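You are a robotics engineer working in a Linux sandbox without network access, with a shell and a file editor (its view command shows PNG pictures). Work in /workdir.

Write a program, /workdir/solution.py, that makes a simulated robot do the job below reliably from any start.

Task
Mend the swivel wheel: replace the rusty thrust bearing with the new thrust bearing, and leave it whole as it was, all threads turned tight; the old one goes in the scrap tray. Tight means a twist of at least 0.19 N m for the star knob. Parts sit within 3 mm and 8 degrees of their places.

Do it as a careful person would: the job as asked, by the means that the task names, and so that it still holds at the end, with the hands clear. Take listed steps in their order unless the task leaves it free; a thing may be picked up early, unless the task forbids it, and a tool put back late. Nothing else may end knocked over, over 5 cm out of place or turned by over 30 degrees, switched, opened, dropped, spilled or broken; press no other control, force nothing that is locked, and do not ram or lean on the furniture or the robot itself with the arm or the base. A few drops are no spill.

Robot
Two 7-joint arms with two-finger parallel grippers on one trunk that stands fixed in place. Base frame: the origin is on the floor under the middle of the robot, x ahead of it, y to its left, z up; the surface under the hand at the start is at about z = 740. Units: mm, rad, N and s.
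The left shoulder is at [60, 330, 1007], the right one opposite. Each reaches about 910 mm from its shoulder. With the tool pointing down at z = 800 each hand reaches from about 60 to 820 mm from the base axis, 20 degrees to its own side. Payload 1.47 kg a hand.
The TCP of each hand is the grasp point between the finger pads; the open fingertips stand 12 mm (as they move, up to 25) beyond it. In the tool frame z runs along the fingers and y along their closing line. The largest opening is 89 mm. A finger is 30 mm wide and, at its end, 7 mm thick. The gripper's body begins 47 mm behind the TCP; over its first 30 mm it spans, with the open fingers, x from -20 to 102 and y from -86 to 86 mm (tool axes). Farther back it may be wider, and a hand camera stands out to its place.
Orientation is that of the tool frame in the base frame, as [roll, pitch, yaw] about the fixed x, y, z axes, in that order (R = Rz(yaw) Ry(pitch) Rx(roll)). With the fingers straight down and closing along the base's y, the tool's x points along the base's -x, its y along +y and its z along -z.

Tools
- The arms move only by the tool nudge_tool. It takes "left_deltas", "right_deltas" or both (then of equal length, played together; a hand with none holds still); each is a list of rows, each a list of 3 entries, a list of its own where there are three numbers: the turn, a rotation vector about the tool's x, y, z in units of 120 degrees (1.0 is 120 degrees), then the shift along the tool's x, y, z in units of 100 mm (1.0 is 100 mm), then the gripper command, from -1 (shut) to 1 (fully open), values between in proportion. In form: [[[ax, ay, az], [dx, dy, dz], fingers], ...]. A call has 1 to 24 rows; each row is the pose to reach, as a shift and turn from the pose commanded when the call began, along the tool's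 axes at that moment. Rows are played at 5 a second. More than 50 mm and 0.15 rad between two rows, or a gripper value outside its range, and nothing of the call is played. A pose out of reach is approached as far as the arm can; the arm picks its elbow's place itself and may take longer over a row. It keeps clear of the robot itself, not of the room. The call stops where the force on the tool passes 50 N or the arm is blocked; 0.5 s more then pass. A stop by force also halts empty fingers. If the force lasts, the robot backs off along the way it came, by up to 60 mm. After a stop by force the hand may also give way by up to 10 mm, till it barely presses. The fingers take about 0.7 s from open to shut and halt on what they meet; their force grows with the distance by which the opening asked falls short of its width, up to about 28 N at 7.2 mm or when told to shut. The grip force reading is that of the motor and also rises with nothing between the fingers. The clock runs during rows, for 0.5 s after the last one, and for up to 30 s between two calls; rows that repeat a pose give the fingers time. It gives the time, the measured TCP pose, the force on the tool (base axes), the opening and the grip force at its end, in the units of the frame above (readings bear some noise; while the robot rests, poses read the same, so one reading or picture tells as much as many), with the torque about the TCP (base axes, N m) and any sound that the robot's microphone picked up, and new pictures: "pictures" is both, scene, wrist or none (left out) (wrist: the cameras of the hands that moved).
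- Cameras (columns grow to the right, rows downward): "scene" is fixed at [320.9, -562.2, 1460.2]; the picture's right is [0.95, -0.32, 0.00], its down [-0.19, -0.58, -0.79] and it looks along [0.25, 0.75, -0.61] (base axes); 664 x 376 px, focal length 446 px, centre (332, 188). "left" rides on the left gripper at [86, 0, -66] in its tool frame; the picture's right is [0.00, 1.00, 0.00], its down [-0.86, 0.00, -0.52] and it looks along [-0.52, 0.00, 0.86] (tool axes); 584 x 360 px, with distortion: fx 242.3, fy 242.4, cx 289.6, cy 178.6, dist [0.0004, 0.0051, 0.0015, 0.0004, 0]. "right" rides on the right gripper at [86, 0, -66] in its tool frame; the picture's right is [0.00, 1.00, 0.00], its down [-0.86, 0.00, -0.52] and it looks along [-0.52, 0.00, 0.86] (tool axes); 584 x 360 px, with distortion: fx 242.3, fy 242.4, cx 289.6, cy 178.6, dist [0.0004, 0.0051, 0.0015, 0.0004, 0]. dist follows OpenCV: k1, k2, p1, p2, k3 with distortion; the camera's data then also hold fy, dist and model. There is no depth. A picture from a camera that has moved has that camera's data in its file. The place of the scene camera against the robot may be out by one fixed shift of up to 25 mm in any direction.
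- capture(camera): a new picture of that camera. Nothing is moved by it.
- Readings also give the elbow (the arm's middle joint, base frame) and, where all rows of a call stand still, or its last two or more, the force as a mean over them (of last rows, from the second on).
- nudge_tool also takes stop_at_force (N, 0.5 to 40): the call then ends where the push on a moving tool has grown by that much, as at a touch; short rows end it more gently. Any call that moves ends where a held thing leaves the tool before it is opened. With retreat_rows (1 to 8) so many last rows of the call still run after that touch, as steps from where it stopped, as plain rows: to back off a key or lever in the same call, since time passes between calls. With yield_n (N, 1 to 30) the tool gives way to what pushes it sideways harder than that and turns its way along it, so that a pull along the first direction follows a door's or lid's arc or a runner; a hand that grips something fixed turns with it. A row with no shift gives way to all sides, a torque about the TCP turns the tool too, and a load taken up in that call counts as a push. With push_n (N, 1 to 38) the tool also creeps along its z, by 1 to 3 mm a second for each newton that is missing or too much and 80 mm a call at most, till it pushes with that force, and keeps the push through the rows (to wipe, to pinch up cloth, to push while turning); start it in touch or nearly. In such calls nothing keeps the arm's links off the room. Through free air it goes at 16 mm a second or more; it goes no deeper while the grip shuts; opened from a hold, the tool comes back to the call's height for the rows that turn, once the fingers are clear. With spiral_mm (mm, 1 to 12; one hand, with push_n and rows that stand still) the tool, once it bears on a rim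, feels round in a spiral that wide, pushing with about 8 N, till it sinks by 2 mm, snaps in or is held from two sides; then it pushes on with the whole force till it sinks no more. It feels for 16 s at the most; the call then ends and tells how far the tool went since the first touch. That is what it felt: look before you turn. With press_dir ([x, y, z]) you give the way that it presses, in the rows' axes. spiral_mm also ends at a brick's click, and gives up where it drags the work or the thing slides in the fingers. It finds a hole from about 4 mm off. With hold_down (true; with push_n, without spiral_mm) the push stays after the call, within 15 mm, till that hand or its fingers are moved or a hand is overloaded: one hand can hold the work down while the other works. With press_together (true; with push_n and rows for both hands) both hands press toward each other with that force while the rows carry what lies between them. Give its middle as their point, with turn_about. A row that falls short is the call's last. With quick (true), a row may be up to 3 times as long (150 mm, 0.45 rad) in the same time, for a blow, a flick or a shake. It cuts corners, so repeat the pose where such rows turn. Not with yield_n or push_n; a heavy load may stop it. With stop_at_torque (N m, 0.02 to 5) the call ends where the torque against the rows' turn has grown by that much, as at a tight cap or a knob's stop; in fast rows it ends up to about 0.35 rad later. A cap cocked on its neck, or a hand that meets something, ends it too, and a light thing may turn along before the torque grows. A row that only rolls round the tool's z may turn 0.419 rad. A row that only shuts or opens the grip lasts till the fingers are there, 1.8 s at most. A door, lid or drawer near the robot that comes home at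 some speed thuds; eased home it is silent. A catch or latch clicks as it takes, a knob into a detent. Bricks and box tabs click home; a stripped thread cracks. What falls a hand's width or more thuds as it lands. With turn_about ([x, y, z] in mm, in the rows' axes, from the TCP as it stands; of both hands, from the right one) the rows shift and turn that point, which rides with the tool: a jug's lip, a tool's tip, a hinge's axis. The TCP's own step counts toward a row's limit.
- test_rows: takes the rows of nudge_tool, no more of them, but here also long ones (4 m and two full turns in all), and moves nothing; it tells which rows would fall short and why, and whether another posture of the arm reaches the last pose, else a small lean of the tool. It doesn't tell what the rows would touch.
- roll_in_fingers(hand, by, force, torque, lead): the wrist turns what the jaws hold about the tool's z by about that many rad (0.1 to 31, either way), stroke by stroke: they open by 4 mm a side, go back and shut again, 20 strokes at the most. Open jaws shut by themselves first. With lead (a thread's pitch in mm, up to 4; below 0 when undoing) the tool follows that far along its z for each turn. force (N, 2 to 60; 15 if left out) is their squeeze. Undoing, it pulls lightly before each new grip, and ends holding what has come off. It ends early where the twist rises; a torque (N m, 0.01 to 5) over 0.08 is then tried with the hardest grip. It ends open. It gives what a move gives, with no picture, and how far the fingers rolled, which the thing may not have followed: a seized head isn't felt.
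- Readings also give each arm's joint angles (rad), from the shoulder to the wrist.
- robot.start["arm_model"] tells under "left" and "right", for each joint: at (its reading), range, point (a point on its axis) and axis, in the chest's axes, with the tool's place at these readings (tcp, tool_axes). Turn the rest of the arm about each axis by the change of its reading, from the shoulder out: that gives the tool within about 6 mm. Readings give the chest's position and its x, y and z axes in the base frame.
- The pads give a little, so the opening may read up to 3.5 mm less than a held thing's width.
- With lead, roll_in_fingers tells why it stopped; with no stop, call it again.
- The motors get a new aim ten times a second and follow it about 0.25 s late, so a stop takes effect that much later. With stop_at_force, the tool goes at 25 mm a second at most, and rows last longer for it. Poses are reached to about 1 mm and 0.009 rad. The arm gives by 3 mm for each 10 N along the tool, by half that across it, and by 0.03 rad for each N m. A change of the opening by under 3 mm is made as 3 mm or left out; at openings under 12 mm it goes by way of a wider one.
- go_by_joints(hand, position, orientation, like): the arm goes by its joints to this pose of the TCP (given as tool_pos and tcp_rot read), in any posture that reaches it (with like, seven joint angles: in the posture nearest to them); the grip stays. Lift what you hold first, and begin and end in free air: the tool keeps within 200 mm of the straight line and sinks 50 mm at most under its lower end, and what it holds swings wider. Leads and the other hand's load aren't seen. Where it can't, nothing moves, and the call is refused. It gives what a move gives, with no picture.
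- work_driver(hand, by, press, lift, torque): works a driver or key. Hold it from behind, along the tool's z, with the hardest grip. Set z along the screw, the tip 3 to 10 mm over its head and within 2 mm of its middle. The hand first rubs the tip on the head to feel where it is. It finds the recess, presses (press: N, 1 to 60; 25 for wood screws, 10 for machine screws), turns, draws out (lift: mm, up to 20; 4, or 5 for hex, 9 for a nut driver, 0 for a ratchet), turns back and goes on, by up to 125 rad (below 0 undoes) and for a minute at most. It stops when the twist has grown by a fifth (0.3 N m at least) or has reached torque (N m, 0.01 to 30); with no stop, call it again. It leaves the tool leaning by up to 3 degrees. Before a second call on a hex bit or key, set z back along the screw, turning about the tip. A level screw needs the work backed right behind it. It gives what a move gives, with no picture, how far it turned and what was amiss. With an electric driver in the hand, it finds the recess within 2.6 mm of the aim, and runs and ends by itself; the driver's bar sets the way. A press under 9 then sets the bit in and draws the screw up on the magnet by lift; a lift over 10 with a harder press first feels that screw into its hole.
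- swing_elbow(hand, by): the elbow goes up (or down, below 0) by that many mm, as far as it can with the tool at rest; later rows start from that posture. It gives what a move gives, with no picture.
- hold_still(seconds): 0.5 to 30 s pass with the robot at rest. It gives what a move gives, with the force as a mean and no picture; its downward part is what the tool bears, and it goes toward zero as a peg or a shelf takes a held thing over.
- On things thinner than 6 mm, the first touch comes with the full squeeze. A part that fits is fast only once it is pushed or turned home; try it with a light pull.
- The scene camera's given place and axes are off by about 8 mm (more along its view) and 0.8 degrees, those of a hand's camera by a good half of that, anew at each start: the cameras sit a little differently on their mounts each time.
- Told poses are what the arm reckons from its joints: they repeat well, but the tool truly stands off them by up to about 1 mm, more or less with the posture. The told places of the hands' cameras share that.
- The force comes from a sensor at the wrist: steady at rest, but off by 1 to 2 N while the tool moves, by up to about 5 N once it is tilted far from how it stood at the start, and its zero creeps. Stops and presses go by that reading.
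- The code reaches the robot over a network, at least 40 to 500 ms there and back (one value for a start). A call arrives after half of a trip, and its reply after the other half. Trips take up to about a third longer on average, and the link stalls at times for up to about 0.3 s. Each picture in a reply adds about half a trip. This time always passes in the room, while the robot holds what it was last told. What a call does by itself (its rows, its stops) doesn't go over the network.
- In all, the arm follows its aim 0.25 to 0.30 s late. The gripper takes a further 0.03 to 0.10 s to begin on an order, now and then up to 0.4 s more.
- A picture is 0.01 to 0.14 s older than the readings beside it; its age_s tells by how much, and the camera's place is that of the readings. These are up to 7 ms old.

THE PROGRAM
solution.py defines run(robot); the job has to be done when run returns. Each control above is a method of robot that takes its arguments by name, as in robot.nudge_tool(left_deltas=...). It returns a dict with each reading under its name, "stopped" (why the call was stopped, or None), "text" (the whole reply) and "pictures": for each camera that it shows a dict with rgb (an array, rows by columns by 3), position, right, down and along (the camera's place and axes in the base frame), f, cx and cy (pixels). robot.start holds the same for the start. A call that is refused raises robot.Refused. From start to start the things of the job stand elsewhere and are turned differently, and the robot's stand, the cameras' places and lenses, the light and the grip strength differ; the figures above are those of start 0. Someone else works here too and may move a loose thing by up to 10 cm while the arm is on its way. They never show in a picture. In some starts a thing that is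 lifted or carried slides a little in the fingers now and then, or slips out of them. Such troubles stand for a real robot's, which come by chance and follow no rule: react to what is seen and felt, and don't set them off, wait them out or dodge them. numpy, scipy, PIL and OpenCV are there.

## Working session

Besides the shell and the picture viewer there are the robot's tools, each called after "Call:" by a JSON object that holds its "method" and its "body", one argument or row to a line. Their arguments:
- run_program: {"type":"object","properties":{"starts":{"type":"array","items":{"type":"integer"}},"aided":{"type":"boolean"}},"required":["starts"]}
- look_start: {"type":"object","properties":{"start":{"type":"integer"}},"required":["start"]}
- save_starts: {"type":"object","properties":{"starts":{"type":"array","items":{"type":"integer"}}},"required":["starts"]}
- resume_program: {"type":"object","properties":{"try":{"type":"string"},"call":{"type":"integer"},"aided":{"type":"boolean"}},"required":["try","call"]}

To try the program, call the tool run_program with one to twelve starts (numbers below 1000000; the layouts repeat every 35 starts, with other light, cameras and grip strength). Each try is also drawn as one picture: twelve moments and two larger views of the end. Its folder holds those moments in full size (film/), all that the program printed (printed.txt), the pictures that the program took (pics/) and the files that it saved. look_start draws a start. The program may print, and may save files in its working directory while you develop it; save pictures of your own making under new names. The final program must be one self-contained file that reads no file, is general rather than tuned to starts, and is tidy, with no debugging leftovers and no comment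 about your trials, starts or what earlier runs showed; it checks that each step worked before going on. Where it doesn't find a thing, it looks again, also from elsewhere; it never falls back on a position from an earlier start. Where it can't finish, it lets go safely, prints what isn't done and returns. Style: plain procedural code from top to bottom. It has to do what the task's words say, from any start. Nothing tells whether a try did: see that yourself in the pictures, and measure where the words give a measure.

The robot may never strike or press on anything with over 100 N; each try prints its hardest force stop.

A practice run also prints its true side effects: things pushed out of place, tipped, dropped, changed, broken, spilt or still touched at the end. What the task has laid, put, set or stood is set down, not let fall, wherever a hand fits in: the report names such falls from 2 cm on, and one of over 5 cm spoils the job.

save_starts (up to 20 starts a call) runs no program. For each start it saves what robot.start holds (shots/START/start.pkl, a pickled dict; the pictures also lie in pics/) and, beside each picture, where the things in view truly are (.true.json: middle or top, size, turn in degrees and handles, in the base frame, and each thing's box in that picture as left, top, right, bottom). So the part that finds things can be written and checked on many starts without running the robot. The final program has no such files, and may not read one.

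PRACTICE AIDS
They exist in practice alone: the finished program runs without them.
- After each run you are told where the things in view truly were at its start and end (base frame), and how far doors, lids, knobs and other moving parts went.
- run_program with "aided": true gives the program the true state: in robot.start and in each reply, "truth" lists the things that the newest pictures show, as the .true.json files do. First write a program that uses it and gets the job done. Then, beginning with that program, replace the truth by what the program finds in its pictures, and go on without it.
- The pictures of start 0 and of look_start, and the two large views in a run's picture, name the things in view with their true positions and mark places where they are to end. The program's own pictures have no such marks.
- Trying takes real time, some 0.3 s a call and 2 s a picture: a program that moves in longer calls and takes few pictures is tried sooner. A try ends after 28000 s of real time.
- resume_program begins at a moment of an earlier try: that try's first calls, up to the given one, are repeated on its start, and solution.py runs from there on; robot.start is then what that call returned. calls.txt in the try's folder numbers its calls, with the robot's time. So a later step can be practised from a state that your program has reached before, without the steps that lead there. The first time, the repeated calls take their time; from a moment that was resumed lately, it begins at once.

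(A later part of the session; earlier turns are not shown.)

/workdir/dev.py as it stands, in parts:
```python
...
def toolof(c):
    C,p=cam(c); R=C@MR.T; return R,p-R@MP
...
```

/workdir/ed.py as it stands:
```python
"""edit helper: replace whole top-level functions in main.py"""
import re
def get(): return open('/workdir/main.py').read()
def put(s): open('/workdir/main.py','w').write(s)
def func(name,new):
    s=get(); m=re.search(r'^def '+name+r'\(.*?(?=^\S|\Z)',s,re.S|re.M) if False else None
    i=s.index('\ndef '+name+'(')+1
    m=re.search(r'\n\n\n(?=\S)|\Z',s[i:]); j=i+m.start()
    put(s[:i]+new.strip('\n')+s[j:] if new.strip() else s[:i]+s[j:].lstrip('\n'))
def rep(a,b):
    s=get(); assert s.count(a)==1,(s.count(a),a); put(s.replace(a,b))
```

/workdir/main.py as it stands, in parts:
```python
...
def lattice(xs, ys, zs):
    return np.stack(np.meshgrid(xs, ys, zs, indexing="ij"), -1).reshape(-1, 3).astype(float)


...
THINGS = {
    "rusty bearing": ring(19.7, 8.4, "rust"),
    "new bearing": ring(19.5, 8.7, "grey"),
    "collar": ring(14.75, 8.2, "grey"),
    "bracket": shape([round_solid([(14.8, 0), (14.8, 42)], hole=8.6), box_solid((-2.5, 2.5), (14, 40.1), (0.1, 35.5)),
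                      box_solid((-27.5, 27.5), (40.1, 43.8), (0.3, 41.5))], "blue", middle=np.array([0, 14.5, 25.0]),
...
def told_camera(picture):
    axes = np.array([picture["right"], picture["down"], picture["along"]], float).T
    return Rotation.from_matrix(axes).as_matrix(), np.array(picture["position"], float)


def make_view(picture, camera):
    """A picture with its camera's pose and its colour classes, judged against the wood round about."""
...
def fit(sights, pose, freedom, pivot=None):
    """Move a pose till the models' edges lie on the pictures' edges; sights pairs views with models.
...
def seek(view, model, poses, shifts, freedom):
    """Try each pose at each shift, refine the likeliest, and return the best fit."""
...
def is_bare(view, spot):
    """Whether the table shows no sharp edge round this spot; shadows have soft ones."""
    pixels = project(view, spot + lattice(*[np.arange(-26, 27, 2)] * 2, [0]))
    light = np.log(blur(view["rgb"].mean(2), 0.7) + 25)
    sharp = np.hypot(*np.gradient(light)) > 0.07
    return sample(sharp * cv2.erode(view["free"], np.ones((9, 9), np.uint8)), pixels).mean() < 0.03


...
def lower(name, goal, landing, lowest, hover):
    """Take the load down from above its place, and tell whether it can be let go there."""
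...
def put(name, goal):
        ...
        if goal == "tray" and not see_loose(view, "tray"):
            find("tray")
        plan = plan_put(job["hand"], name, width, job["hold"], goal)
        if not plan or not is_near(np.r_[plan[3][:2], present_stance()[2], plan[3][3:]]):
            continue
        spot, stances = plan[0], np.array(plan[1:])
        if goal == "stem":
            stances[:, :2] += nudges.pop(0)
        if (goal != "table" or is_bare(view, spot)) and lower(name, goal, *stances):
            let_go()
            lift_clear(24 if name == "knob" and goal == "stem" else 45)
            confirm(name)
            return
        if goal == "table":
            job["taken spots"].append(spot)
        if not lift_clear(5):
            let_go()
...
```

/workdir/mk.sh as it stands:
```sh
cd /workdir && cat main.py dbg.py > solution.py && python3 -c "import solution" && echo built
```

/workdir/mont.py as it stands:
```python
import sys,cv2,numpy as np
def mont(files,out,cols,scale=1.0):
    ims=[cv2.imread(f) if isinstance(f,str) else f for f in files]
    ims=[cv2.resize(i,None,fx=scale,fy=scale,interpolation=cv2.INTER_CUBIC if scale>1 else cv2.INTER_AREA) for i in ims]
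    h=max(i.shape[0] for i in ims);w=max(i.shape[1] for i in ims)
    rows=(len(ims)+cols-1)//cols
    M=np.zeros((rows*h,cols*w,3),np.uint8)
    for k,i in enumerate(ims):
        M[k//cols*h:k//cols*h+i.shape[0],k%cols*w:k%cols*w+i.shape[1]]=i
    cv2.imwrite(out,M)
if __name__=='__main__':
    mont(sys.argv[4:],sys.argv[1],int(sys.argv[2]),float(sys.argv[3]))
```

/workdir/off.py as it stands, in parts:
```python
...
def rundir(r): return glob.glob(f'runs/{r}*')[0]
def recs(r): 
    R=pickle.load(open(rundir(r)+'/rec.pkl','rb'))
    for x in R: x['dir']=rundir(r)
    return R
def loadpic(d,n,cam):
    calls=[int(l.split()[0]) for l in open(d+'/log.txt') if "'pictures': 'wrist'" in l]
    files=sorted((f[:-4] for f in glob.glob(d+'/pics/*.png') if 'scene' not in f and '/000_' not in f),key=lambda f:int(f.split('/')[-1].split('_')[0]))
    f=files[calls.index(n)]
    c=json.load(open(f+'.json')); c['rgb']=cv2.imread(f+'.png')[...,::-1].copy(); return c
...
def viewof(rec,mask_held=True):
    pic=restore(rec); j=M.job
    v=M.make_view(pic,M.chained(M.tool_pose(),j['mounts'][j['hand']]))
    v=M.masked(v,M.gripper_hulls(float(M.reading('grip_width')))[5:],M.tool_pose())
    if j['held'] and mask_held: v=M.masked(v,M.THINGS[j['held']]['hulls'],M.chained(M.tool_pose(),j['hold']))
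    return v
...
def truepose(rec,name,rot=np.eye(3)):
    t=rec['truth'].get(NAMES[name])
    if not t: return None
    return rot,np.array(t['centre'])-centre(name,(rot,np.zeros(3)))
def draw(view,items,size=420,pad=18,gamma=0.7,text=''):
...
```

View /workdir/v/a.png

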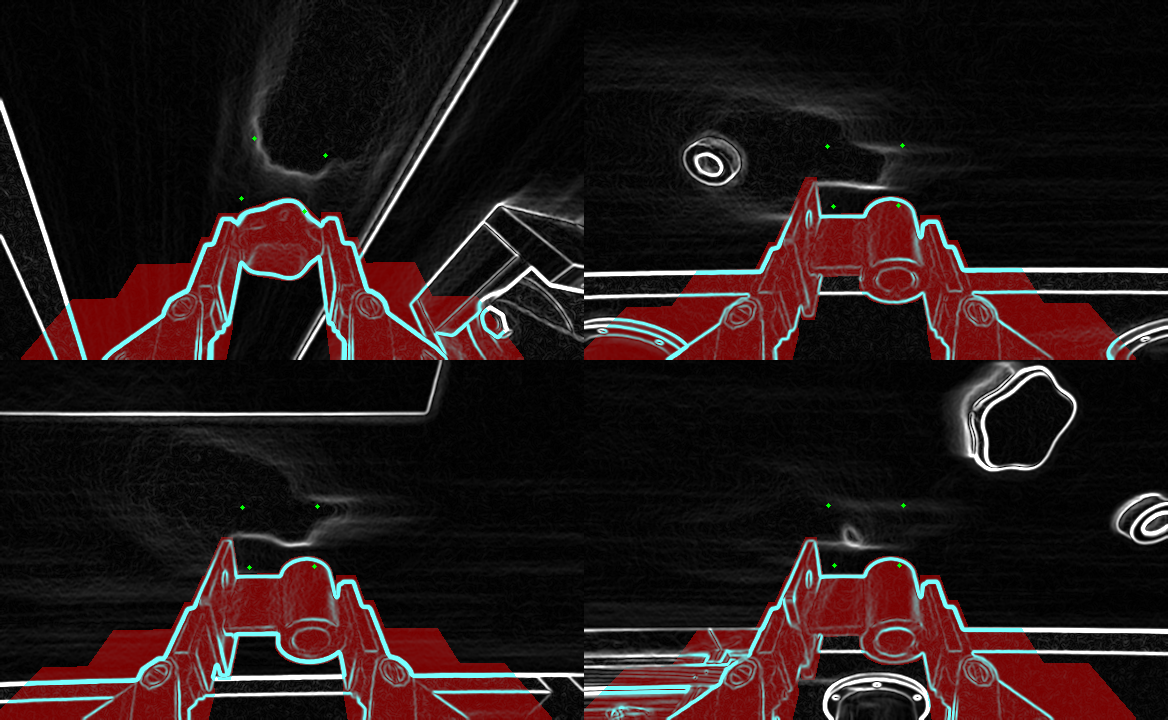

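```bash
cd /workdir && python3 - <<'EOF'
from ed import *
func('is_bare','')
rep('if (goal != "table" or is_bare(view, spot)) and lower(name, goal, *stances):','if lower(name, goal, *stances):')
EOF
bash mk.sh; cat > sm.sh <<'EOF'
# summary of a run's log: bash sm.sh RUNDIR
grep -v ' \. ' $1/log.txt | grep -v 'let_go\|plan_pick [a-z ]* \(left\|right\)\|fingers rolled' | sed -E 's/ +/ /g; s/\([0-9.]+s\)//; s/np.float64//; s/measure_hold/H/; s/accept/A/; s/ bearing//; s/at \[[^]]*\] //' | cut -c1-${2:-150}
EOF
```

```text
built
```

Call:
{"method": "run_program", "body": {
  "starts": [0,7],
  "aided": true
}}

```text
start 0: the program ran to its end; ended at 757 s after 236 calls; force stops 0; side effects: none; picture: runs/013_start0/film.png
truly, at the start (base frame, mm): new thrust bearing middle [594.0, 264.0, 758.0], turned -144.0 degrees; swivel bracket middle [575.0, 115.0, 898.0], turned -90.0 degrees; height collar middle [575.0, 100.0, 925.0], turned -90.0 degrees; star knob middle [575.0, 100.0, 945.0], turned -90.0 degrees; rusty thrust bearing middle [575.0, 100.0, 871.0], turned -90.0 degrees; scrap top [575.0, -125.0, 756.0], turned -90.0 degrees; swivel wheel fork middle [575.0, 68.0, 848.0], turned -90.0 degrees
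truly, at the end (base frame, mm): new thrust bearing middle [575.0, 100.0, 871.0], turned -147.0 degrees; swivel bracket middle [575.0, 114.0, 898.0], turned -90.0 degrees; height collar middle [575.0, 100.0, 925.0], turned -90.0 degrees; star knob middle [575.0, 100.0, 945.0], turned 147.0 degrees; rusty thrust bearing middle [574.0, -127.0, 762.0], turned -103.0 degrees; scrap top [575.0, -125.0, 756.0], turned -90.0 degrees
Trying again: the rusty bearing slipped out of the fingers.
The new bearing is in, the knob is tight, and the rusty bearing is in the tray.

start 7: the program ran to its end; ended at 30 s after 15 calls; force stops 0; side effects: none; picture: runs/013_start7/film.png
truly, at the start (base frame, mm): new thrust bearing middle [698.0, 239.0, 758.0], turned 136.0 degrees; swivel bracket middle [675.0, 65.0, 898.0], turned -90.0 degrees; height collar middle [675.0, 50.0, 925.0], turned -90.0 degrees; star knob middle [675.0, 50.0, 945.0], turned -90.0 degrees; rusty thrust bearing middle [675.0, 50.0, 871.0], turned -90.0 degrees; scrap top [675.0, -175.0, 756.0], turned -90.0 degrees; swivel wheel fork middle [675.0, 18.0, 848.0], turned -90.0 degrees
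truly, at the end (base frame, mm): new thrust bearing middle [698.0, 239.0, 758.0], turned 136.0 degrees; swivel bracket middle [675.0, 65.0, 898.0], turned -90.0 degrees; height collar middle [675.0, 50.0, 925.0], turned -90.0 degrees; star knob middle [675.0, 50.0, 945.0], turned -90.0 degrees; rusty thrust bearing middle [675.0, 50.0, 871.0], turned -90.0 degrees; scrap top [675.0, -175.0, 756.0], turned -90.0 degrees; swivel wheel fork middle [675.0, 18.0, 848.0], turned -90.0 degrees; swivel wheel kit board middle [715.0, 50.0, 800.0], turned -90.0 degrees; scrap tray middle [675.0, -175.0, 766.0], turned -90.0 degrees; swivel wheel leaflet middle [1006.0, 93.0, 873.0], turned -96.0 degrees
Stopped: the arm doesn't reach that far. Not done: knob to the table, collar to the table, bracket to the table, rusty bearing to the tray, new bearing to the stem, bracket to the stem, collar to the stem, knob to the stem, tightening the knob.
```

```bash
cd /workdir; bash sm.sh runs/013_start0 120; echo; sed -E 's/ +/ /g' runs/013_start7/log.txt | cut -c1-200 | tail -14
```

```text
 1 3.2 calibrate left
 6 10.3 = calibrate [ 93.6 4.8 -71.4] 
 6 10.3 measure_stack [575. 90. 865.]
 14 25.9 = measure_stack (True, [0.82], (array([574.9, 100.5, 866.4]), (-0.2), 'tilt 0 ERR [-1.5 0.5 1.2] ttilt 0')) 
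 14 25.9 find ('tray',)
 17 31.7 = A tray True share 0.67 col 0.73 tilt 0 ERR [ 0.8 -1.8 -1.8] ttilt 0 
 17 31.7 find ('new',)
 22 39.4 = A new True share 0.86 col 0.83 tilt 0 ERR [0.1 0.2 1.6] ttilt 0 
 22 39.4 transfer ('knob', 'table')
 22 39.4 unscrew 
 33 242.7 = H knob [0.88, 0.89, 0.8] mid [-0.7 -0.1 20.7] up -0.00 tilt 1 ERR [ 0.6 -1.6 -0.2] ttilt 0 
 33 242.7 put ('knob', 'table')
 37 249.5 = H knob [0.96, 0.96, 0.88] mid [-0.7 -0.1 20.6] up -0.01 tilt 0 ERR [0.4 1.3 0.5] ttilt 0 
 43 261.5 = A knob True share 0.70 col 0.97 tilt 0 ERR [0.1 0.9 1. ] ttilt 0 
 43 261.5 transfer ('collar', 'table')
 43 261.5 pick ('collar', 'table')
 46 266.7 = A collar True share 0.49 col 0.77 tilt 0 ERR [-0.4 0.5 1.5] ttilt 0 
 51 276.1 = H collar [0.64, 0.7, 0.71] mid [-0.2 -0.1 21.7] up -0.05 tilt 3 ERR [-0.3 0.7 1. ] ttilt 1 
 51 276.1 put ('collar', 'table')
 54 281.2 = H collar [0.73, 0.74, 0.77] mid [-0.2 0. 21.7] up -0.05 tilt 0 ERR [ 0.4 -0.2 0.7] ttilt 2 
 60 291.9 = A collar True share 0.79 col 0.77 tilt 0 ERR [ 0. -0.5 1. ] ttilt 0 
 60 291.9 transfer ('bracket', 'table')
 60 291.9 pick ('bracket', 'table')
 65 299.9 = A bracket True share 0.60 col 0.40 tilt 0 ERR [-0.9 -0. 0.2] ttilt 0 
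 70 311.0 = H bracket [0.44, 0.44, 0.44] mid [ 0.8 -0.1 11.7] up 0.00 tilt 0 ERR [-1.6 0.7 0.2] ttilt 0 
 70 311.0 put ('bracket', 'table')
 73 316.4 = H bracket [0.36, 0.37, 0.36] mid [ 0.8 -0.1 11.7] up 0.00 tilt 0 ERR [-1.1 -0.3 0. ] ttilt 0 
 79 327.5 = A bracket True share 0.44 col 0.37 tilt 0 ERR [-0.6 0.2 0.3] ttilt 0 
 79 327.5 transfer ('rusty', 'tray')
 79 327.5 pick ('rusty', 'tray')
 81 332.5 = A rusty True share 0.46 col 0.53 tilt 0 ERR [-0.5 0.7 5.1] ttilt 0 
 85 340.0 !! pick the rusty slipped out of the fingers
 85 340.0 back_off 
 87 343.1 find ('rusty',)
 92 351.2 = A rusty True share 0.60 col 0.66 tilt 0 ERR [0.7 0.3 2.3] ttilt 0 
 92 351.2 pick ('rusty', 'tray')
 94 355.8 = A rusty True share 0.50 col 0.55 tilt 0 ERR [ 0.1 -0. 6. ] ttilt 0 
 96 361.1 = A rusty True share 0.56 col 0.68 tilt 0 ERR [0.7 0.2 1.8] ttilt 0 
 98 366.5 = A rusty True share 0.50 col 0.52 tilt 0 ERR [ 0.2 -0.8 7.3] ttilt 0 
100 372.7 = A rusty True share 0.49 col 0.67 tilt 0 ERR [0.4 0.3 2.6] ttilt 0 
102 377.2 = A rusty True share 0.53 col 0.58 tilt 0 ERR [ 0.2 -0.4 2.4] ttilt 0 
107 389.1 = H rusty [0.64, 0.73, 0.74] mid [-13.2 -0. 23.3] up -0.92 tilt 8 ERR [-0.6 -0.1 0.4] ttilt 0 
107 389.1 put ('rusty', 'tray')
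112 396.0 = H rusty [0.61, 0.74, 0.75] mid [-11.1 -0.1 22. ] up -0.70 tilt 13 ERR [-0.6 -0.2 3. ] ttilt 8 
112 396.0 = A tray True share 0.84 col 0.86 tilt 0 ERR [-3.2 -2.4 1.4] ttilt 0 
114 399.3 = H rusty [0.64, 0.67, 0.66] mid [-12.2 -0. 23.3] up -0.70 tilt 0 ERR [-0.1 0.1 1.4] ttilt 5 
114 399.3 = A tray True share 0.75 col 0.78 tilt 0 ERR [-0.5 -2.1 0.7] ttilt 0 
120 409.8 = A rusty True share 0.68 col 1.00 tilt 0 ERR [-0.1 -0.9 -2.7] ttilt 0 
120 409.8 transfer ('new', 'stem')
120 409.8 pick ('new', 'stem')
127 420.9 = A new True share 0.85 col 0.83 tilt 0 ERR [-0.2 0.5 1.6] ttilt 0 
132 430.9 = H new [0.72, 0.72, 0.75] mid [ 0.3 0. 20.6] up -0.00 tilt 0 ERR [-0.1 -0.2 1.5] ttilt 0 
132 430.9 put ('new', 'stem')
136 436.4 = H new [0.67, 0.68, 0.67] mid [ 0.3 -0. 20.5] up -0.01 tilt 1 ERR [0.6 0.5 1.5] ttilt 0 
145 455.2 = A new True share 0.64 col 0.79 tilt 0 ERR [0.7 0.1 1.7] ttilt 0 
145 455.2 transfer ('bracket', 'stem')
145 455.2 pick ('bracket', 'stem')
148 459.8 = A bracket True share 0.44 col 0.36 tilt 0 ERR [-0.9 0.1 0.4] ttilt 0 
153 470.4 = H bracket [0.35, 0.39, 0.39] mid [ 0.4 -0. 12.6] up -0.00 tilt 0 ERR [-0.9 0.5 -0.2] ttilt 0 
153 470.4 put ('bracket', 'stem')
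158 477.5 = H bracket [0.46, 0.46, 0.46] mid [ 0.3 0. 16.5] up -0.01 tilt 0 ERR [-0.6 0.1 -0.2] ttilt 0 
167 496.7 = A bracket True share 0.60 col 0.39 tilt 0 ERR [-1.6 0.4 -0.3] ttilt 0 
167 496.7 transfer ('collar', 'stem')
167 496.7 pick ('collar', 'stem')
172 504.4 = A collar True share 0.73 col 0.77 tilt 0 ERR [-0.3 -0.1 0.9] ttilt 0 
177 513.9 = H collar [0.63, 0.72, 0.72] mid [-0. -0.1 21.7] up -0.05 tilt 3 ERR [-0.7 0.3 0.5] ttilt 0 
177 513.9 put ('collar', 'stem')
183 521.6 = H collar [0.76, 0.77, 0.75] mid [-0. -0. 21.9] up -0.05 tilt 0 ERR [0.4 0.3 0.5] ttilt 4 
191 535.5 = A collar True share 0.56 col 0.83 tilt 0 ERR [0. 0.7 1.7] ttilt 0 
191 535.5 transfer ('knob', 'stem')
191 535.5 pick ('knob', 'stem')
195 541.4 = A knob True share 0.71 col 1.00 tilt 0 ERR [-0.5 1.4 0.9] ttilt 0 
200 551.2 = H knob [0.94, 0.93, 0.93] mid [-0.2 0. 15. ] up -0.01 tilt 1 ERR [-0.3 1.2 0.1] ttilt 1 
200 551.2 put ('knob', 'stem')
206 561.1 = H knob [0.91, 0.87, 0.82] mid [-0.1 0. 15. ] up -0.01 tilt 0 ERR [ 1.1 -1.4 0.3] ttilt 0 
209 566.5 start_thread 
217 582.8 = start_thread True 
220 586.6 = A knob True share 0.77 col 0.99 tilt 0 ERR [0. 1.6 1.1] ttilt 0 
220 586.6 tighten 
220 586.6 transfer ('knob', 'stem')
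228 742.7 feels_tight 
233 749.7 = feels_tight True 
235 752.4 = A knob True share 0.89 col 1.00 tilt 0 ERR [ 0.2 -0.4 1. ] ttilt 0 
235 752.4 withdraw 

 6 10.5 = calibrate [ 89.4 -2.2 -68.4] (0.5s)
 6 10.5 measure_stack [665. 50. 865.]
 7 14.2 . l 11 [624.4 68.8 1023.4 y4 l-0.01] w 88.8 F [0.2 0.5 0.3] Tz -0.01 
 8 15.3 . l 1 {'pictures': 'wrist'} [624.0 68.4 1023.3 y4 l-0.00] w 88.8 F [0. 0.3 0. ] Tz -0.01 
 9 17.1 . l 3 [676.4 50.7 989.8 y4 l-0.00] w 88.8 F [-0.2 0.2 0.1] Tz -0.01 
 10 18.2 . l 1 {'pictures': 'wrist'} [676.3 50.5 988.9 y4 l-0.00] w 88.8 F [-0.1 0.1 0.2] Tz -0.01 
 11 22.1 . l 14 [676.5 49.7 989.2 y94 l0.00] w 88.8 F [0. 0.2 0.1] Tz -0.01 
 12 23.1 . l 1 {'pictures': 'wrist'} [676.5 49.7 989.3 y93 l-0.00] w 88.8 F [0. 0.3 0.2] Tz -0.01 
 13 27.0 . l 14 [675.3 50.0 990.5 y184 l-0.00] w 88.8 F [-0.1 0.2 0. ] Tz -0.01 
 14 28.0 . l 1 {'pictures': 'wrist'} [675.3 50.0 990.5 y184 l-0.00] w 88.8 F [-0.2 0.3 -0.1] Tz 0.00 
 14 28.0 = measure_stack (False, [0.77], None) (0.7s)
 15 29.9 . l 2 [674.4 50.8 1010.9 y184 l-0.00] w 88.8 F [0. 0.2 0.3] Tz -0.01 
 15 29.9 TEXT left hand out of reach, approached as far as the arm can: row 2 (row 2: the arm is stretched; short by 20.0 mm and 0.0 rad) | left joints allow a turn about the tool's z of: [3.491, -2.6
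 15 29.9 withdraw 
```

```bash
cd /workdir && n=$(grep -n "start_thread" runs/013_start0/log.txt | head -1 | cut -d: -f1); tail -n +$((n-5)) runs/013_start0/log.txt | sed -E 's/ +/ /g; s/stopped in row [0-9]+ \([a-z]+ hand\): //; s/\{.hand[^}]*\}//' | cut -c1-175; grep -B5 -A6 "slipped" runs/013_start0/log.txt | sed -E 's/ +/ /g' | cut -c1-200 | head -30
```

```text
206 561.1 . l 1 {'pictures': 'wrist'} [574.9 99.9 992.4 y290 l-0.01] w 43.5 F [ 0. 0. -0.1] Tz 0.01 
206 561.1 = measure_hold knob [0.91, 0.87, 0.82] mid [-0.1 0. 15. ] up -0.01 at [575.1 98.6 971.3] tilt 0 ERR [ 1.1 -1.4 0.3] ttilt 0 (0.9s)
207 563.2 . l 1 [575.6 100.8 987.4 y290 l-0.01] w 43.5 F [-0.1 -0.2 -0.3] Tz 0.00 
208 564.1 . l 1 {'stop_at_force': 4} [574.6 100.1 986.8 y290 l-0.01] w 43.5 F [-0.1 -0.1 -0.2] Tz 0.01 
209 566.5 . l 10 {'stop_at_force': 3} [574.9 100.3 976.9 y290 l-0.01] w 43.5 F [ 0.7 -1.2 -0.5] Tz 0.01 STOP the force on the tool changed by as much as was asked; the command
209 566.5 start_thread 
210 570.9 . l 17 {'push_n': 5, 'turn_about': [-0.27939792270923647, -0.12587841135290653, 0.0]} [574.2 101.0 976.3 y164 l-0.01] w 43.5 F [-2.7 0.4 4.3] Tz 0.05 
211 575.0 . l 17 {'push_n': 5, 'turn_about': [-0.27939792270923647, -0.12587841135290653, 0.0]} [575.2 101.2 975.7 y38 l-0.01] w 43.5 F [1.2 0.1 4.3] Tz 0.05 
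212 576.4 . l 3 [575.0 101.2 975.7 y38 l-0.00] w 43.5 F [1.6 0.1 3.1] Tz 0.04 
213 577.8 . l 3 [575.1 101.1 975.7 y38 l-0.00] w 43.5 F [0.7 1.9 2.6] Tz 0.01 
214 579.1 . l 3 [574.5 101.0 975.7 y38 l-0.00] w 43.5 F [0.9 1.5 0.9] Tz 0.05 
215 580.5 . l 3 [574.6 101.1 975.7 y38 l-0.00] w 43.5 F [ 0.7 0.7 -2.2] Tz 0.04 
216 581.8 . l 3 [574.6 100.6 975.8 y38 l-0.00] w 43.5 F [ 0.9 0.4 -5.1] Tz 0.03 
217 582.8 . l 1 [574.9 100.8 975.7 y38 l-0.00] w 43.5 F [ 0.4 0.6 -4.3] Tz 0.02 
217 582.8 = start_thread True (0.0s)
217 582.8 let_go 
218 583.9 . l 1 [574.8 100.6 977.2 y38 l-0.00] w 57.6 F [-0.2 0.1 0.4] Tz 0.01 
219 585.7 . l 5 {'stop_at_force': 10} [574.2 100.7 1001.3 y38 l-0.00] w 57.6 F [-0.2 -0.1 0.3] Tz 0.01 
220 586.6 . l 1 {'pictures': 'wrist'} [574.2 100.7 1001.4 y38 l-0.00] w 57.6 F [-0.2 -0.1 0.4] Tz 0.01 
220 586.6 = accept knob True share 0.77 col 0.99 at [575. 102.6 955.1] tilt 0 ERR [0. 1.6 1.1] ttilt 0 (0.0s)
220 586.6 tighten 
220 586.6 transfer ('knob', 'stem')
221 587.8 . l 1 [575.3 100.1 1001.0 y38 l-0.00] w 63.6 F [ 0.1 -0.1 0.2] Tz 0.00 
222 589.8 . l 6 {'stop_at_force': 7} [574.5 100.2 977.0 y38 l-0.00] w 63.6 F [-0.1 0.1 0.5] Tz 0.00 
223 590.7 . l 1 [575.0 101.3 976.9 y38 l-0.00] w 63.6 F [-0.1 0. 0.2] Tz 0.01 
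224 653.7 . l roll_in_fingers 0  [575.2 101.0 973.0 y-12 l-0.01] w 64.8 F [-0.1 -0.3 0.1] Tz 0.00 
224 653.7 TEXT fingers rolled: 16.581 | strokes: 6
225 654.6 . l 1 [575.0 100.5 972.5 y-11 l0.00] w 64.8 F [-0.2 0.1 -0.1] Tz 0.01 
226 718.4 . l roll_in_fingers 0  [575.4 100.6 968.9 y-11 l-0.00] w 64.8 F [0.1 0.1 0.1] Tz 0.01 
226 718.4 TEXT fingers rolled: 15.708 | strokes: 6
227 719.4 . l 1 [575.4 100.6 968.9 y-11 l-0.00] w 64.8 F [0. 0.1 0.1] Tz 0.00 
228 742.7 . l roll_in_fingers 0  [575.2 100.5 968.7 y174 l-0.01] w 65.3 F [-0.2 0. 0.2] Tz 0.01 STOP the twist at the wrist rose to the torque asked for 
228 742.7 TEXT fingers rolled: 0.716 | strokes: 2 | stopped: the twist at the wrist rose to the torque asked for
228 742.7 feels_tight 
229 744.0 . l 3 [575.4 100.6 968.1 y156 l-0.00] w 65.3 F [0.3 0. 0.3] Tz 0.00 
230 745.9 . l 1 [575.4 100.3 968.6 y156 l-0.00] w 45.2 F [0.1 0.1 0.3] Tz 0.01 
231 747.2 . l 3 [575.3 100.1 968.6 y155 l-0.00] w 45.2 F [-0.1 -0.8 0.3] Tz 0.14 
232 748.6 . l 3 [575.3 100.1 968.6 y154 l-0.00] w 45.2 F [-0.4 -0.6 0.4] Tz 0.36 
233 749.7 . l 1 [575.3 100.1 968.6 y154 l-0.00] w 63.6 F [-0.2 -0.1 0.1] Tz 0.01 
233 749.7 = feels_tight True (0.0s)
234 751.5 . l 5 {'stop_at_force': 10} [575.1 100.5 993.5 y154 l-0.01] w 63.6 F [ 0.1 -0.1 0. ] Tz 0.01 
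235 752.4 . l 1 {'pictures': 'wrist'} [574.9 100.4 992.8 y154 l-0.00] w 63.6 F [ 0. -0.2 0.1] Tz 0.01 
235 752.4 = accept knob True share 0.89 col 1.00 at [575.2 99.6 946. ] tilt 0 ERR [ 0.2 -0.4 1. ] ttilt 0 (0.0s)
235 752.4 withdraw 
236 756.6 . l 16 [301.1 400.5 1150.6 y46 l-0.01] w 63.6 F [-0.2 -0.4 -0.1] Tz 0.00 
 81 332.5 = plan_pick rusty bearing left [567.5 100.7 900.3 y-180 l-0.78] w 39.4 (0.6s)
 82 334.2 . l 1 [568.0 100.4 940.0 y180 l-0.78] w 57.6 F [-0.3 0.7 -0.4] Tz -0.08 
 83 337.0 . l 10 {'stop_at_force': 7} [567.4 101.1 900.7 y180 l-0.78] w 57.6 F [-0.1 0.7 -0.4] Tz -0.09 
 84 338.8 . l 1 [567.2 100.7 901.8 y180 l-0.78] w 39.3 F [-0.5 0.9 2. ] Tz -0.07 
 85 340.0 . l 17 {'stop_at_force': 10} [566.9 100.3 913.8 y180 l-0.78] w 16.0 F [-0.3 0.4 1.4] Tz -0.08 STOP stopped in row 3 (left hand): the held thing left the tool; the commanded pose is now the m
 85 340.0 !! pick the rusty bearing slipped out of the fingers
 85 340.0 back_off 
 85 340.0 let_go 
 86 341.4 . l 1 [566.9 100.7 913.7 y180 l-0.78] w 43.5 F [-0.2 0.6 -0.4] Tz -0.08 
 87 343.1 . l 5 {'stop_at_force': 10} [566.8 100.1 933.8 y180 l-0.78] w 43.5 F [-0.1 0.5 -0.5] Tz -0.07 
 87 343.1 find ('rusty bearing',)
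 88 344.4 . l 2 [568.0 102.8 979.2 y186 l-0.67] w 43.5 F [-0.2 0.8 -0.5] Tz -0.09 
```

```bash
cd /workdir && cat > t15.py <<'EOF'
from off import *
ims=[]
def show(v,p,txt):
    m=M.THINGS['bracket']
    p,s=M.fit([(v,m)],p,[1,1,1,.003,.003,.1])
    ims.append(draw(v,[(m,p)],size=330,text=f'{txt} {s:.2f}',gamma=0.5))
    w=dict(v); w['rgb']=np.dstack([v['colours']['dark'],v['colours']['grey'],v['colours']['blue']])*255*(0.4+0.6*v['free'][...,None])
    ims.append(draw(w,[(m,p,0)],size=330))
for r in recs('013_start0'):
    if r['f']!='measure_hold' and r['args']==['bracket']:
        v=viewof(r); show(v,truepose(r,'bracket'),str(r['pic'][0]))
    if r['f']=='measure_hold' and r['job']['held']=='bracket' and r['pic'][0] in(73,158):
        v=viewof(r,False); v['free'][:]=1; show(v,truepose(r,'bracket'),str(r['pic'][0]))
d=rundir('013_start7')
for n in (10,12,14):
    pic=loadpic(d,n,'left'); c=M.told_camera(pic); 
    from dev import toolof
    R,o=toolof(pic); c=(c[0],c[1]+R@(np.array([89.4,-2.2,-68.4])-[86,0,-66]))
    v=M.make_view(pic,c); p=(np.eye(3),np.array([675,50,877.]))
    p,_=M.seek(v,M.THINGS['bracket'],[p],M.lattice(*[np.arange(-4,5,1)]*3),[1,1,1,.003,.003,.1]); show(v,p,f's7 {n}')
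mont(ims,'v/a.png',6)
EOF
python3 t15.py
```

```text
(no output)
```

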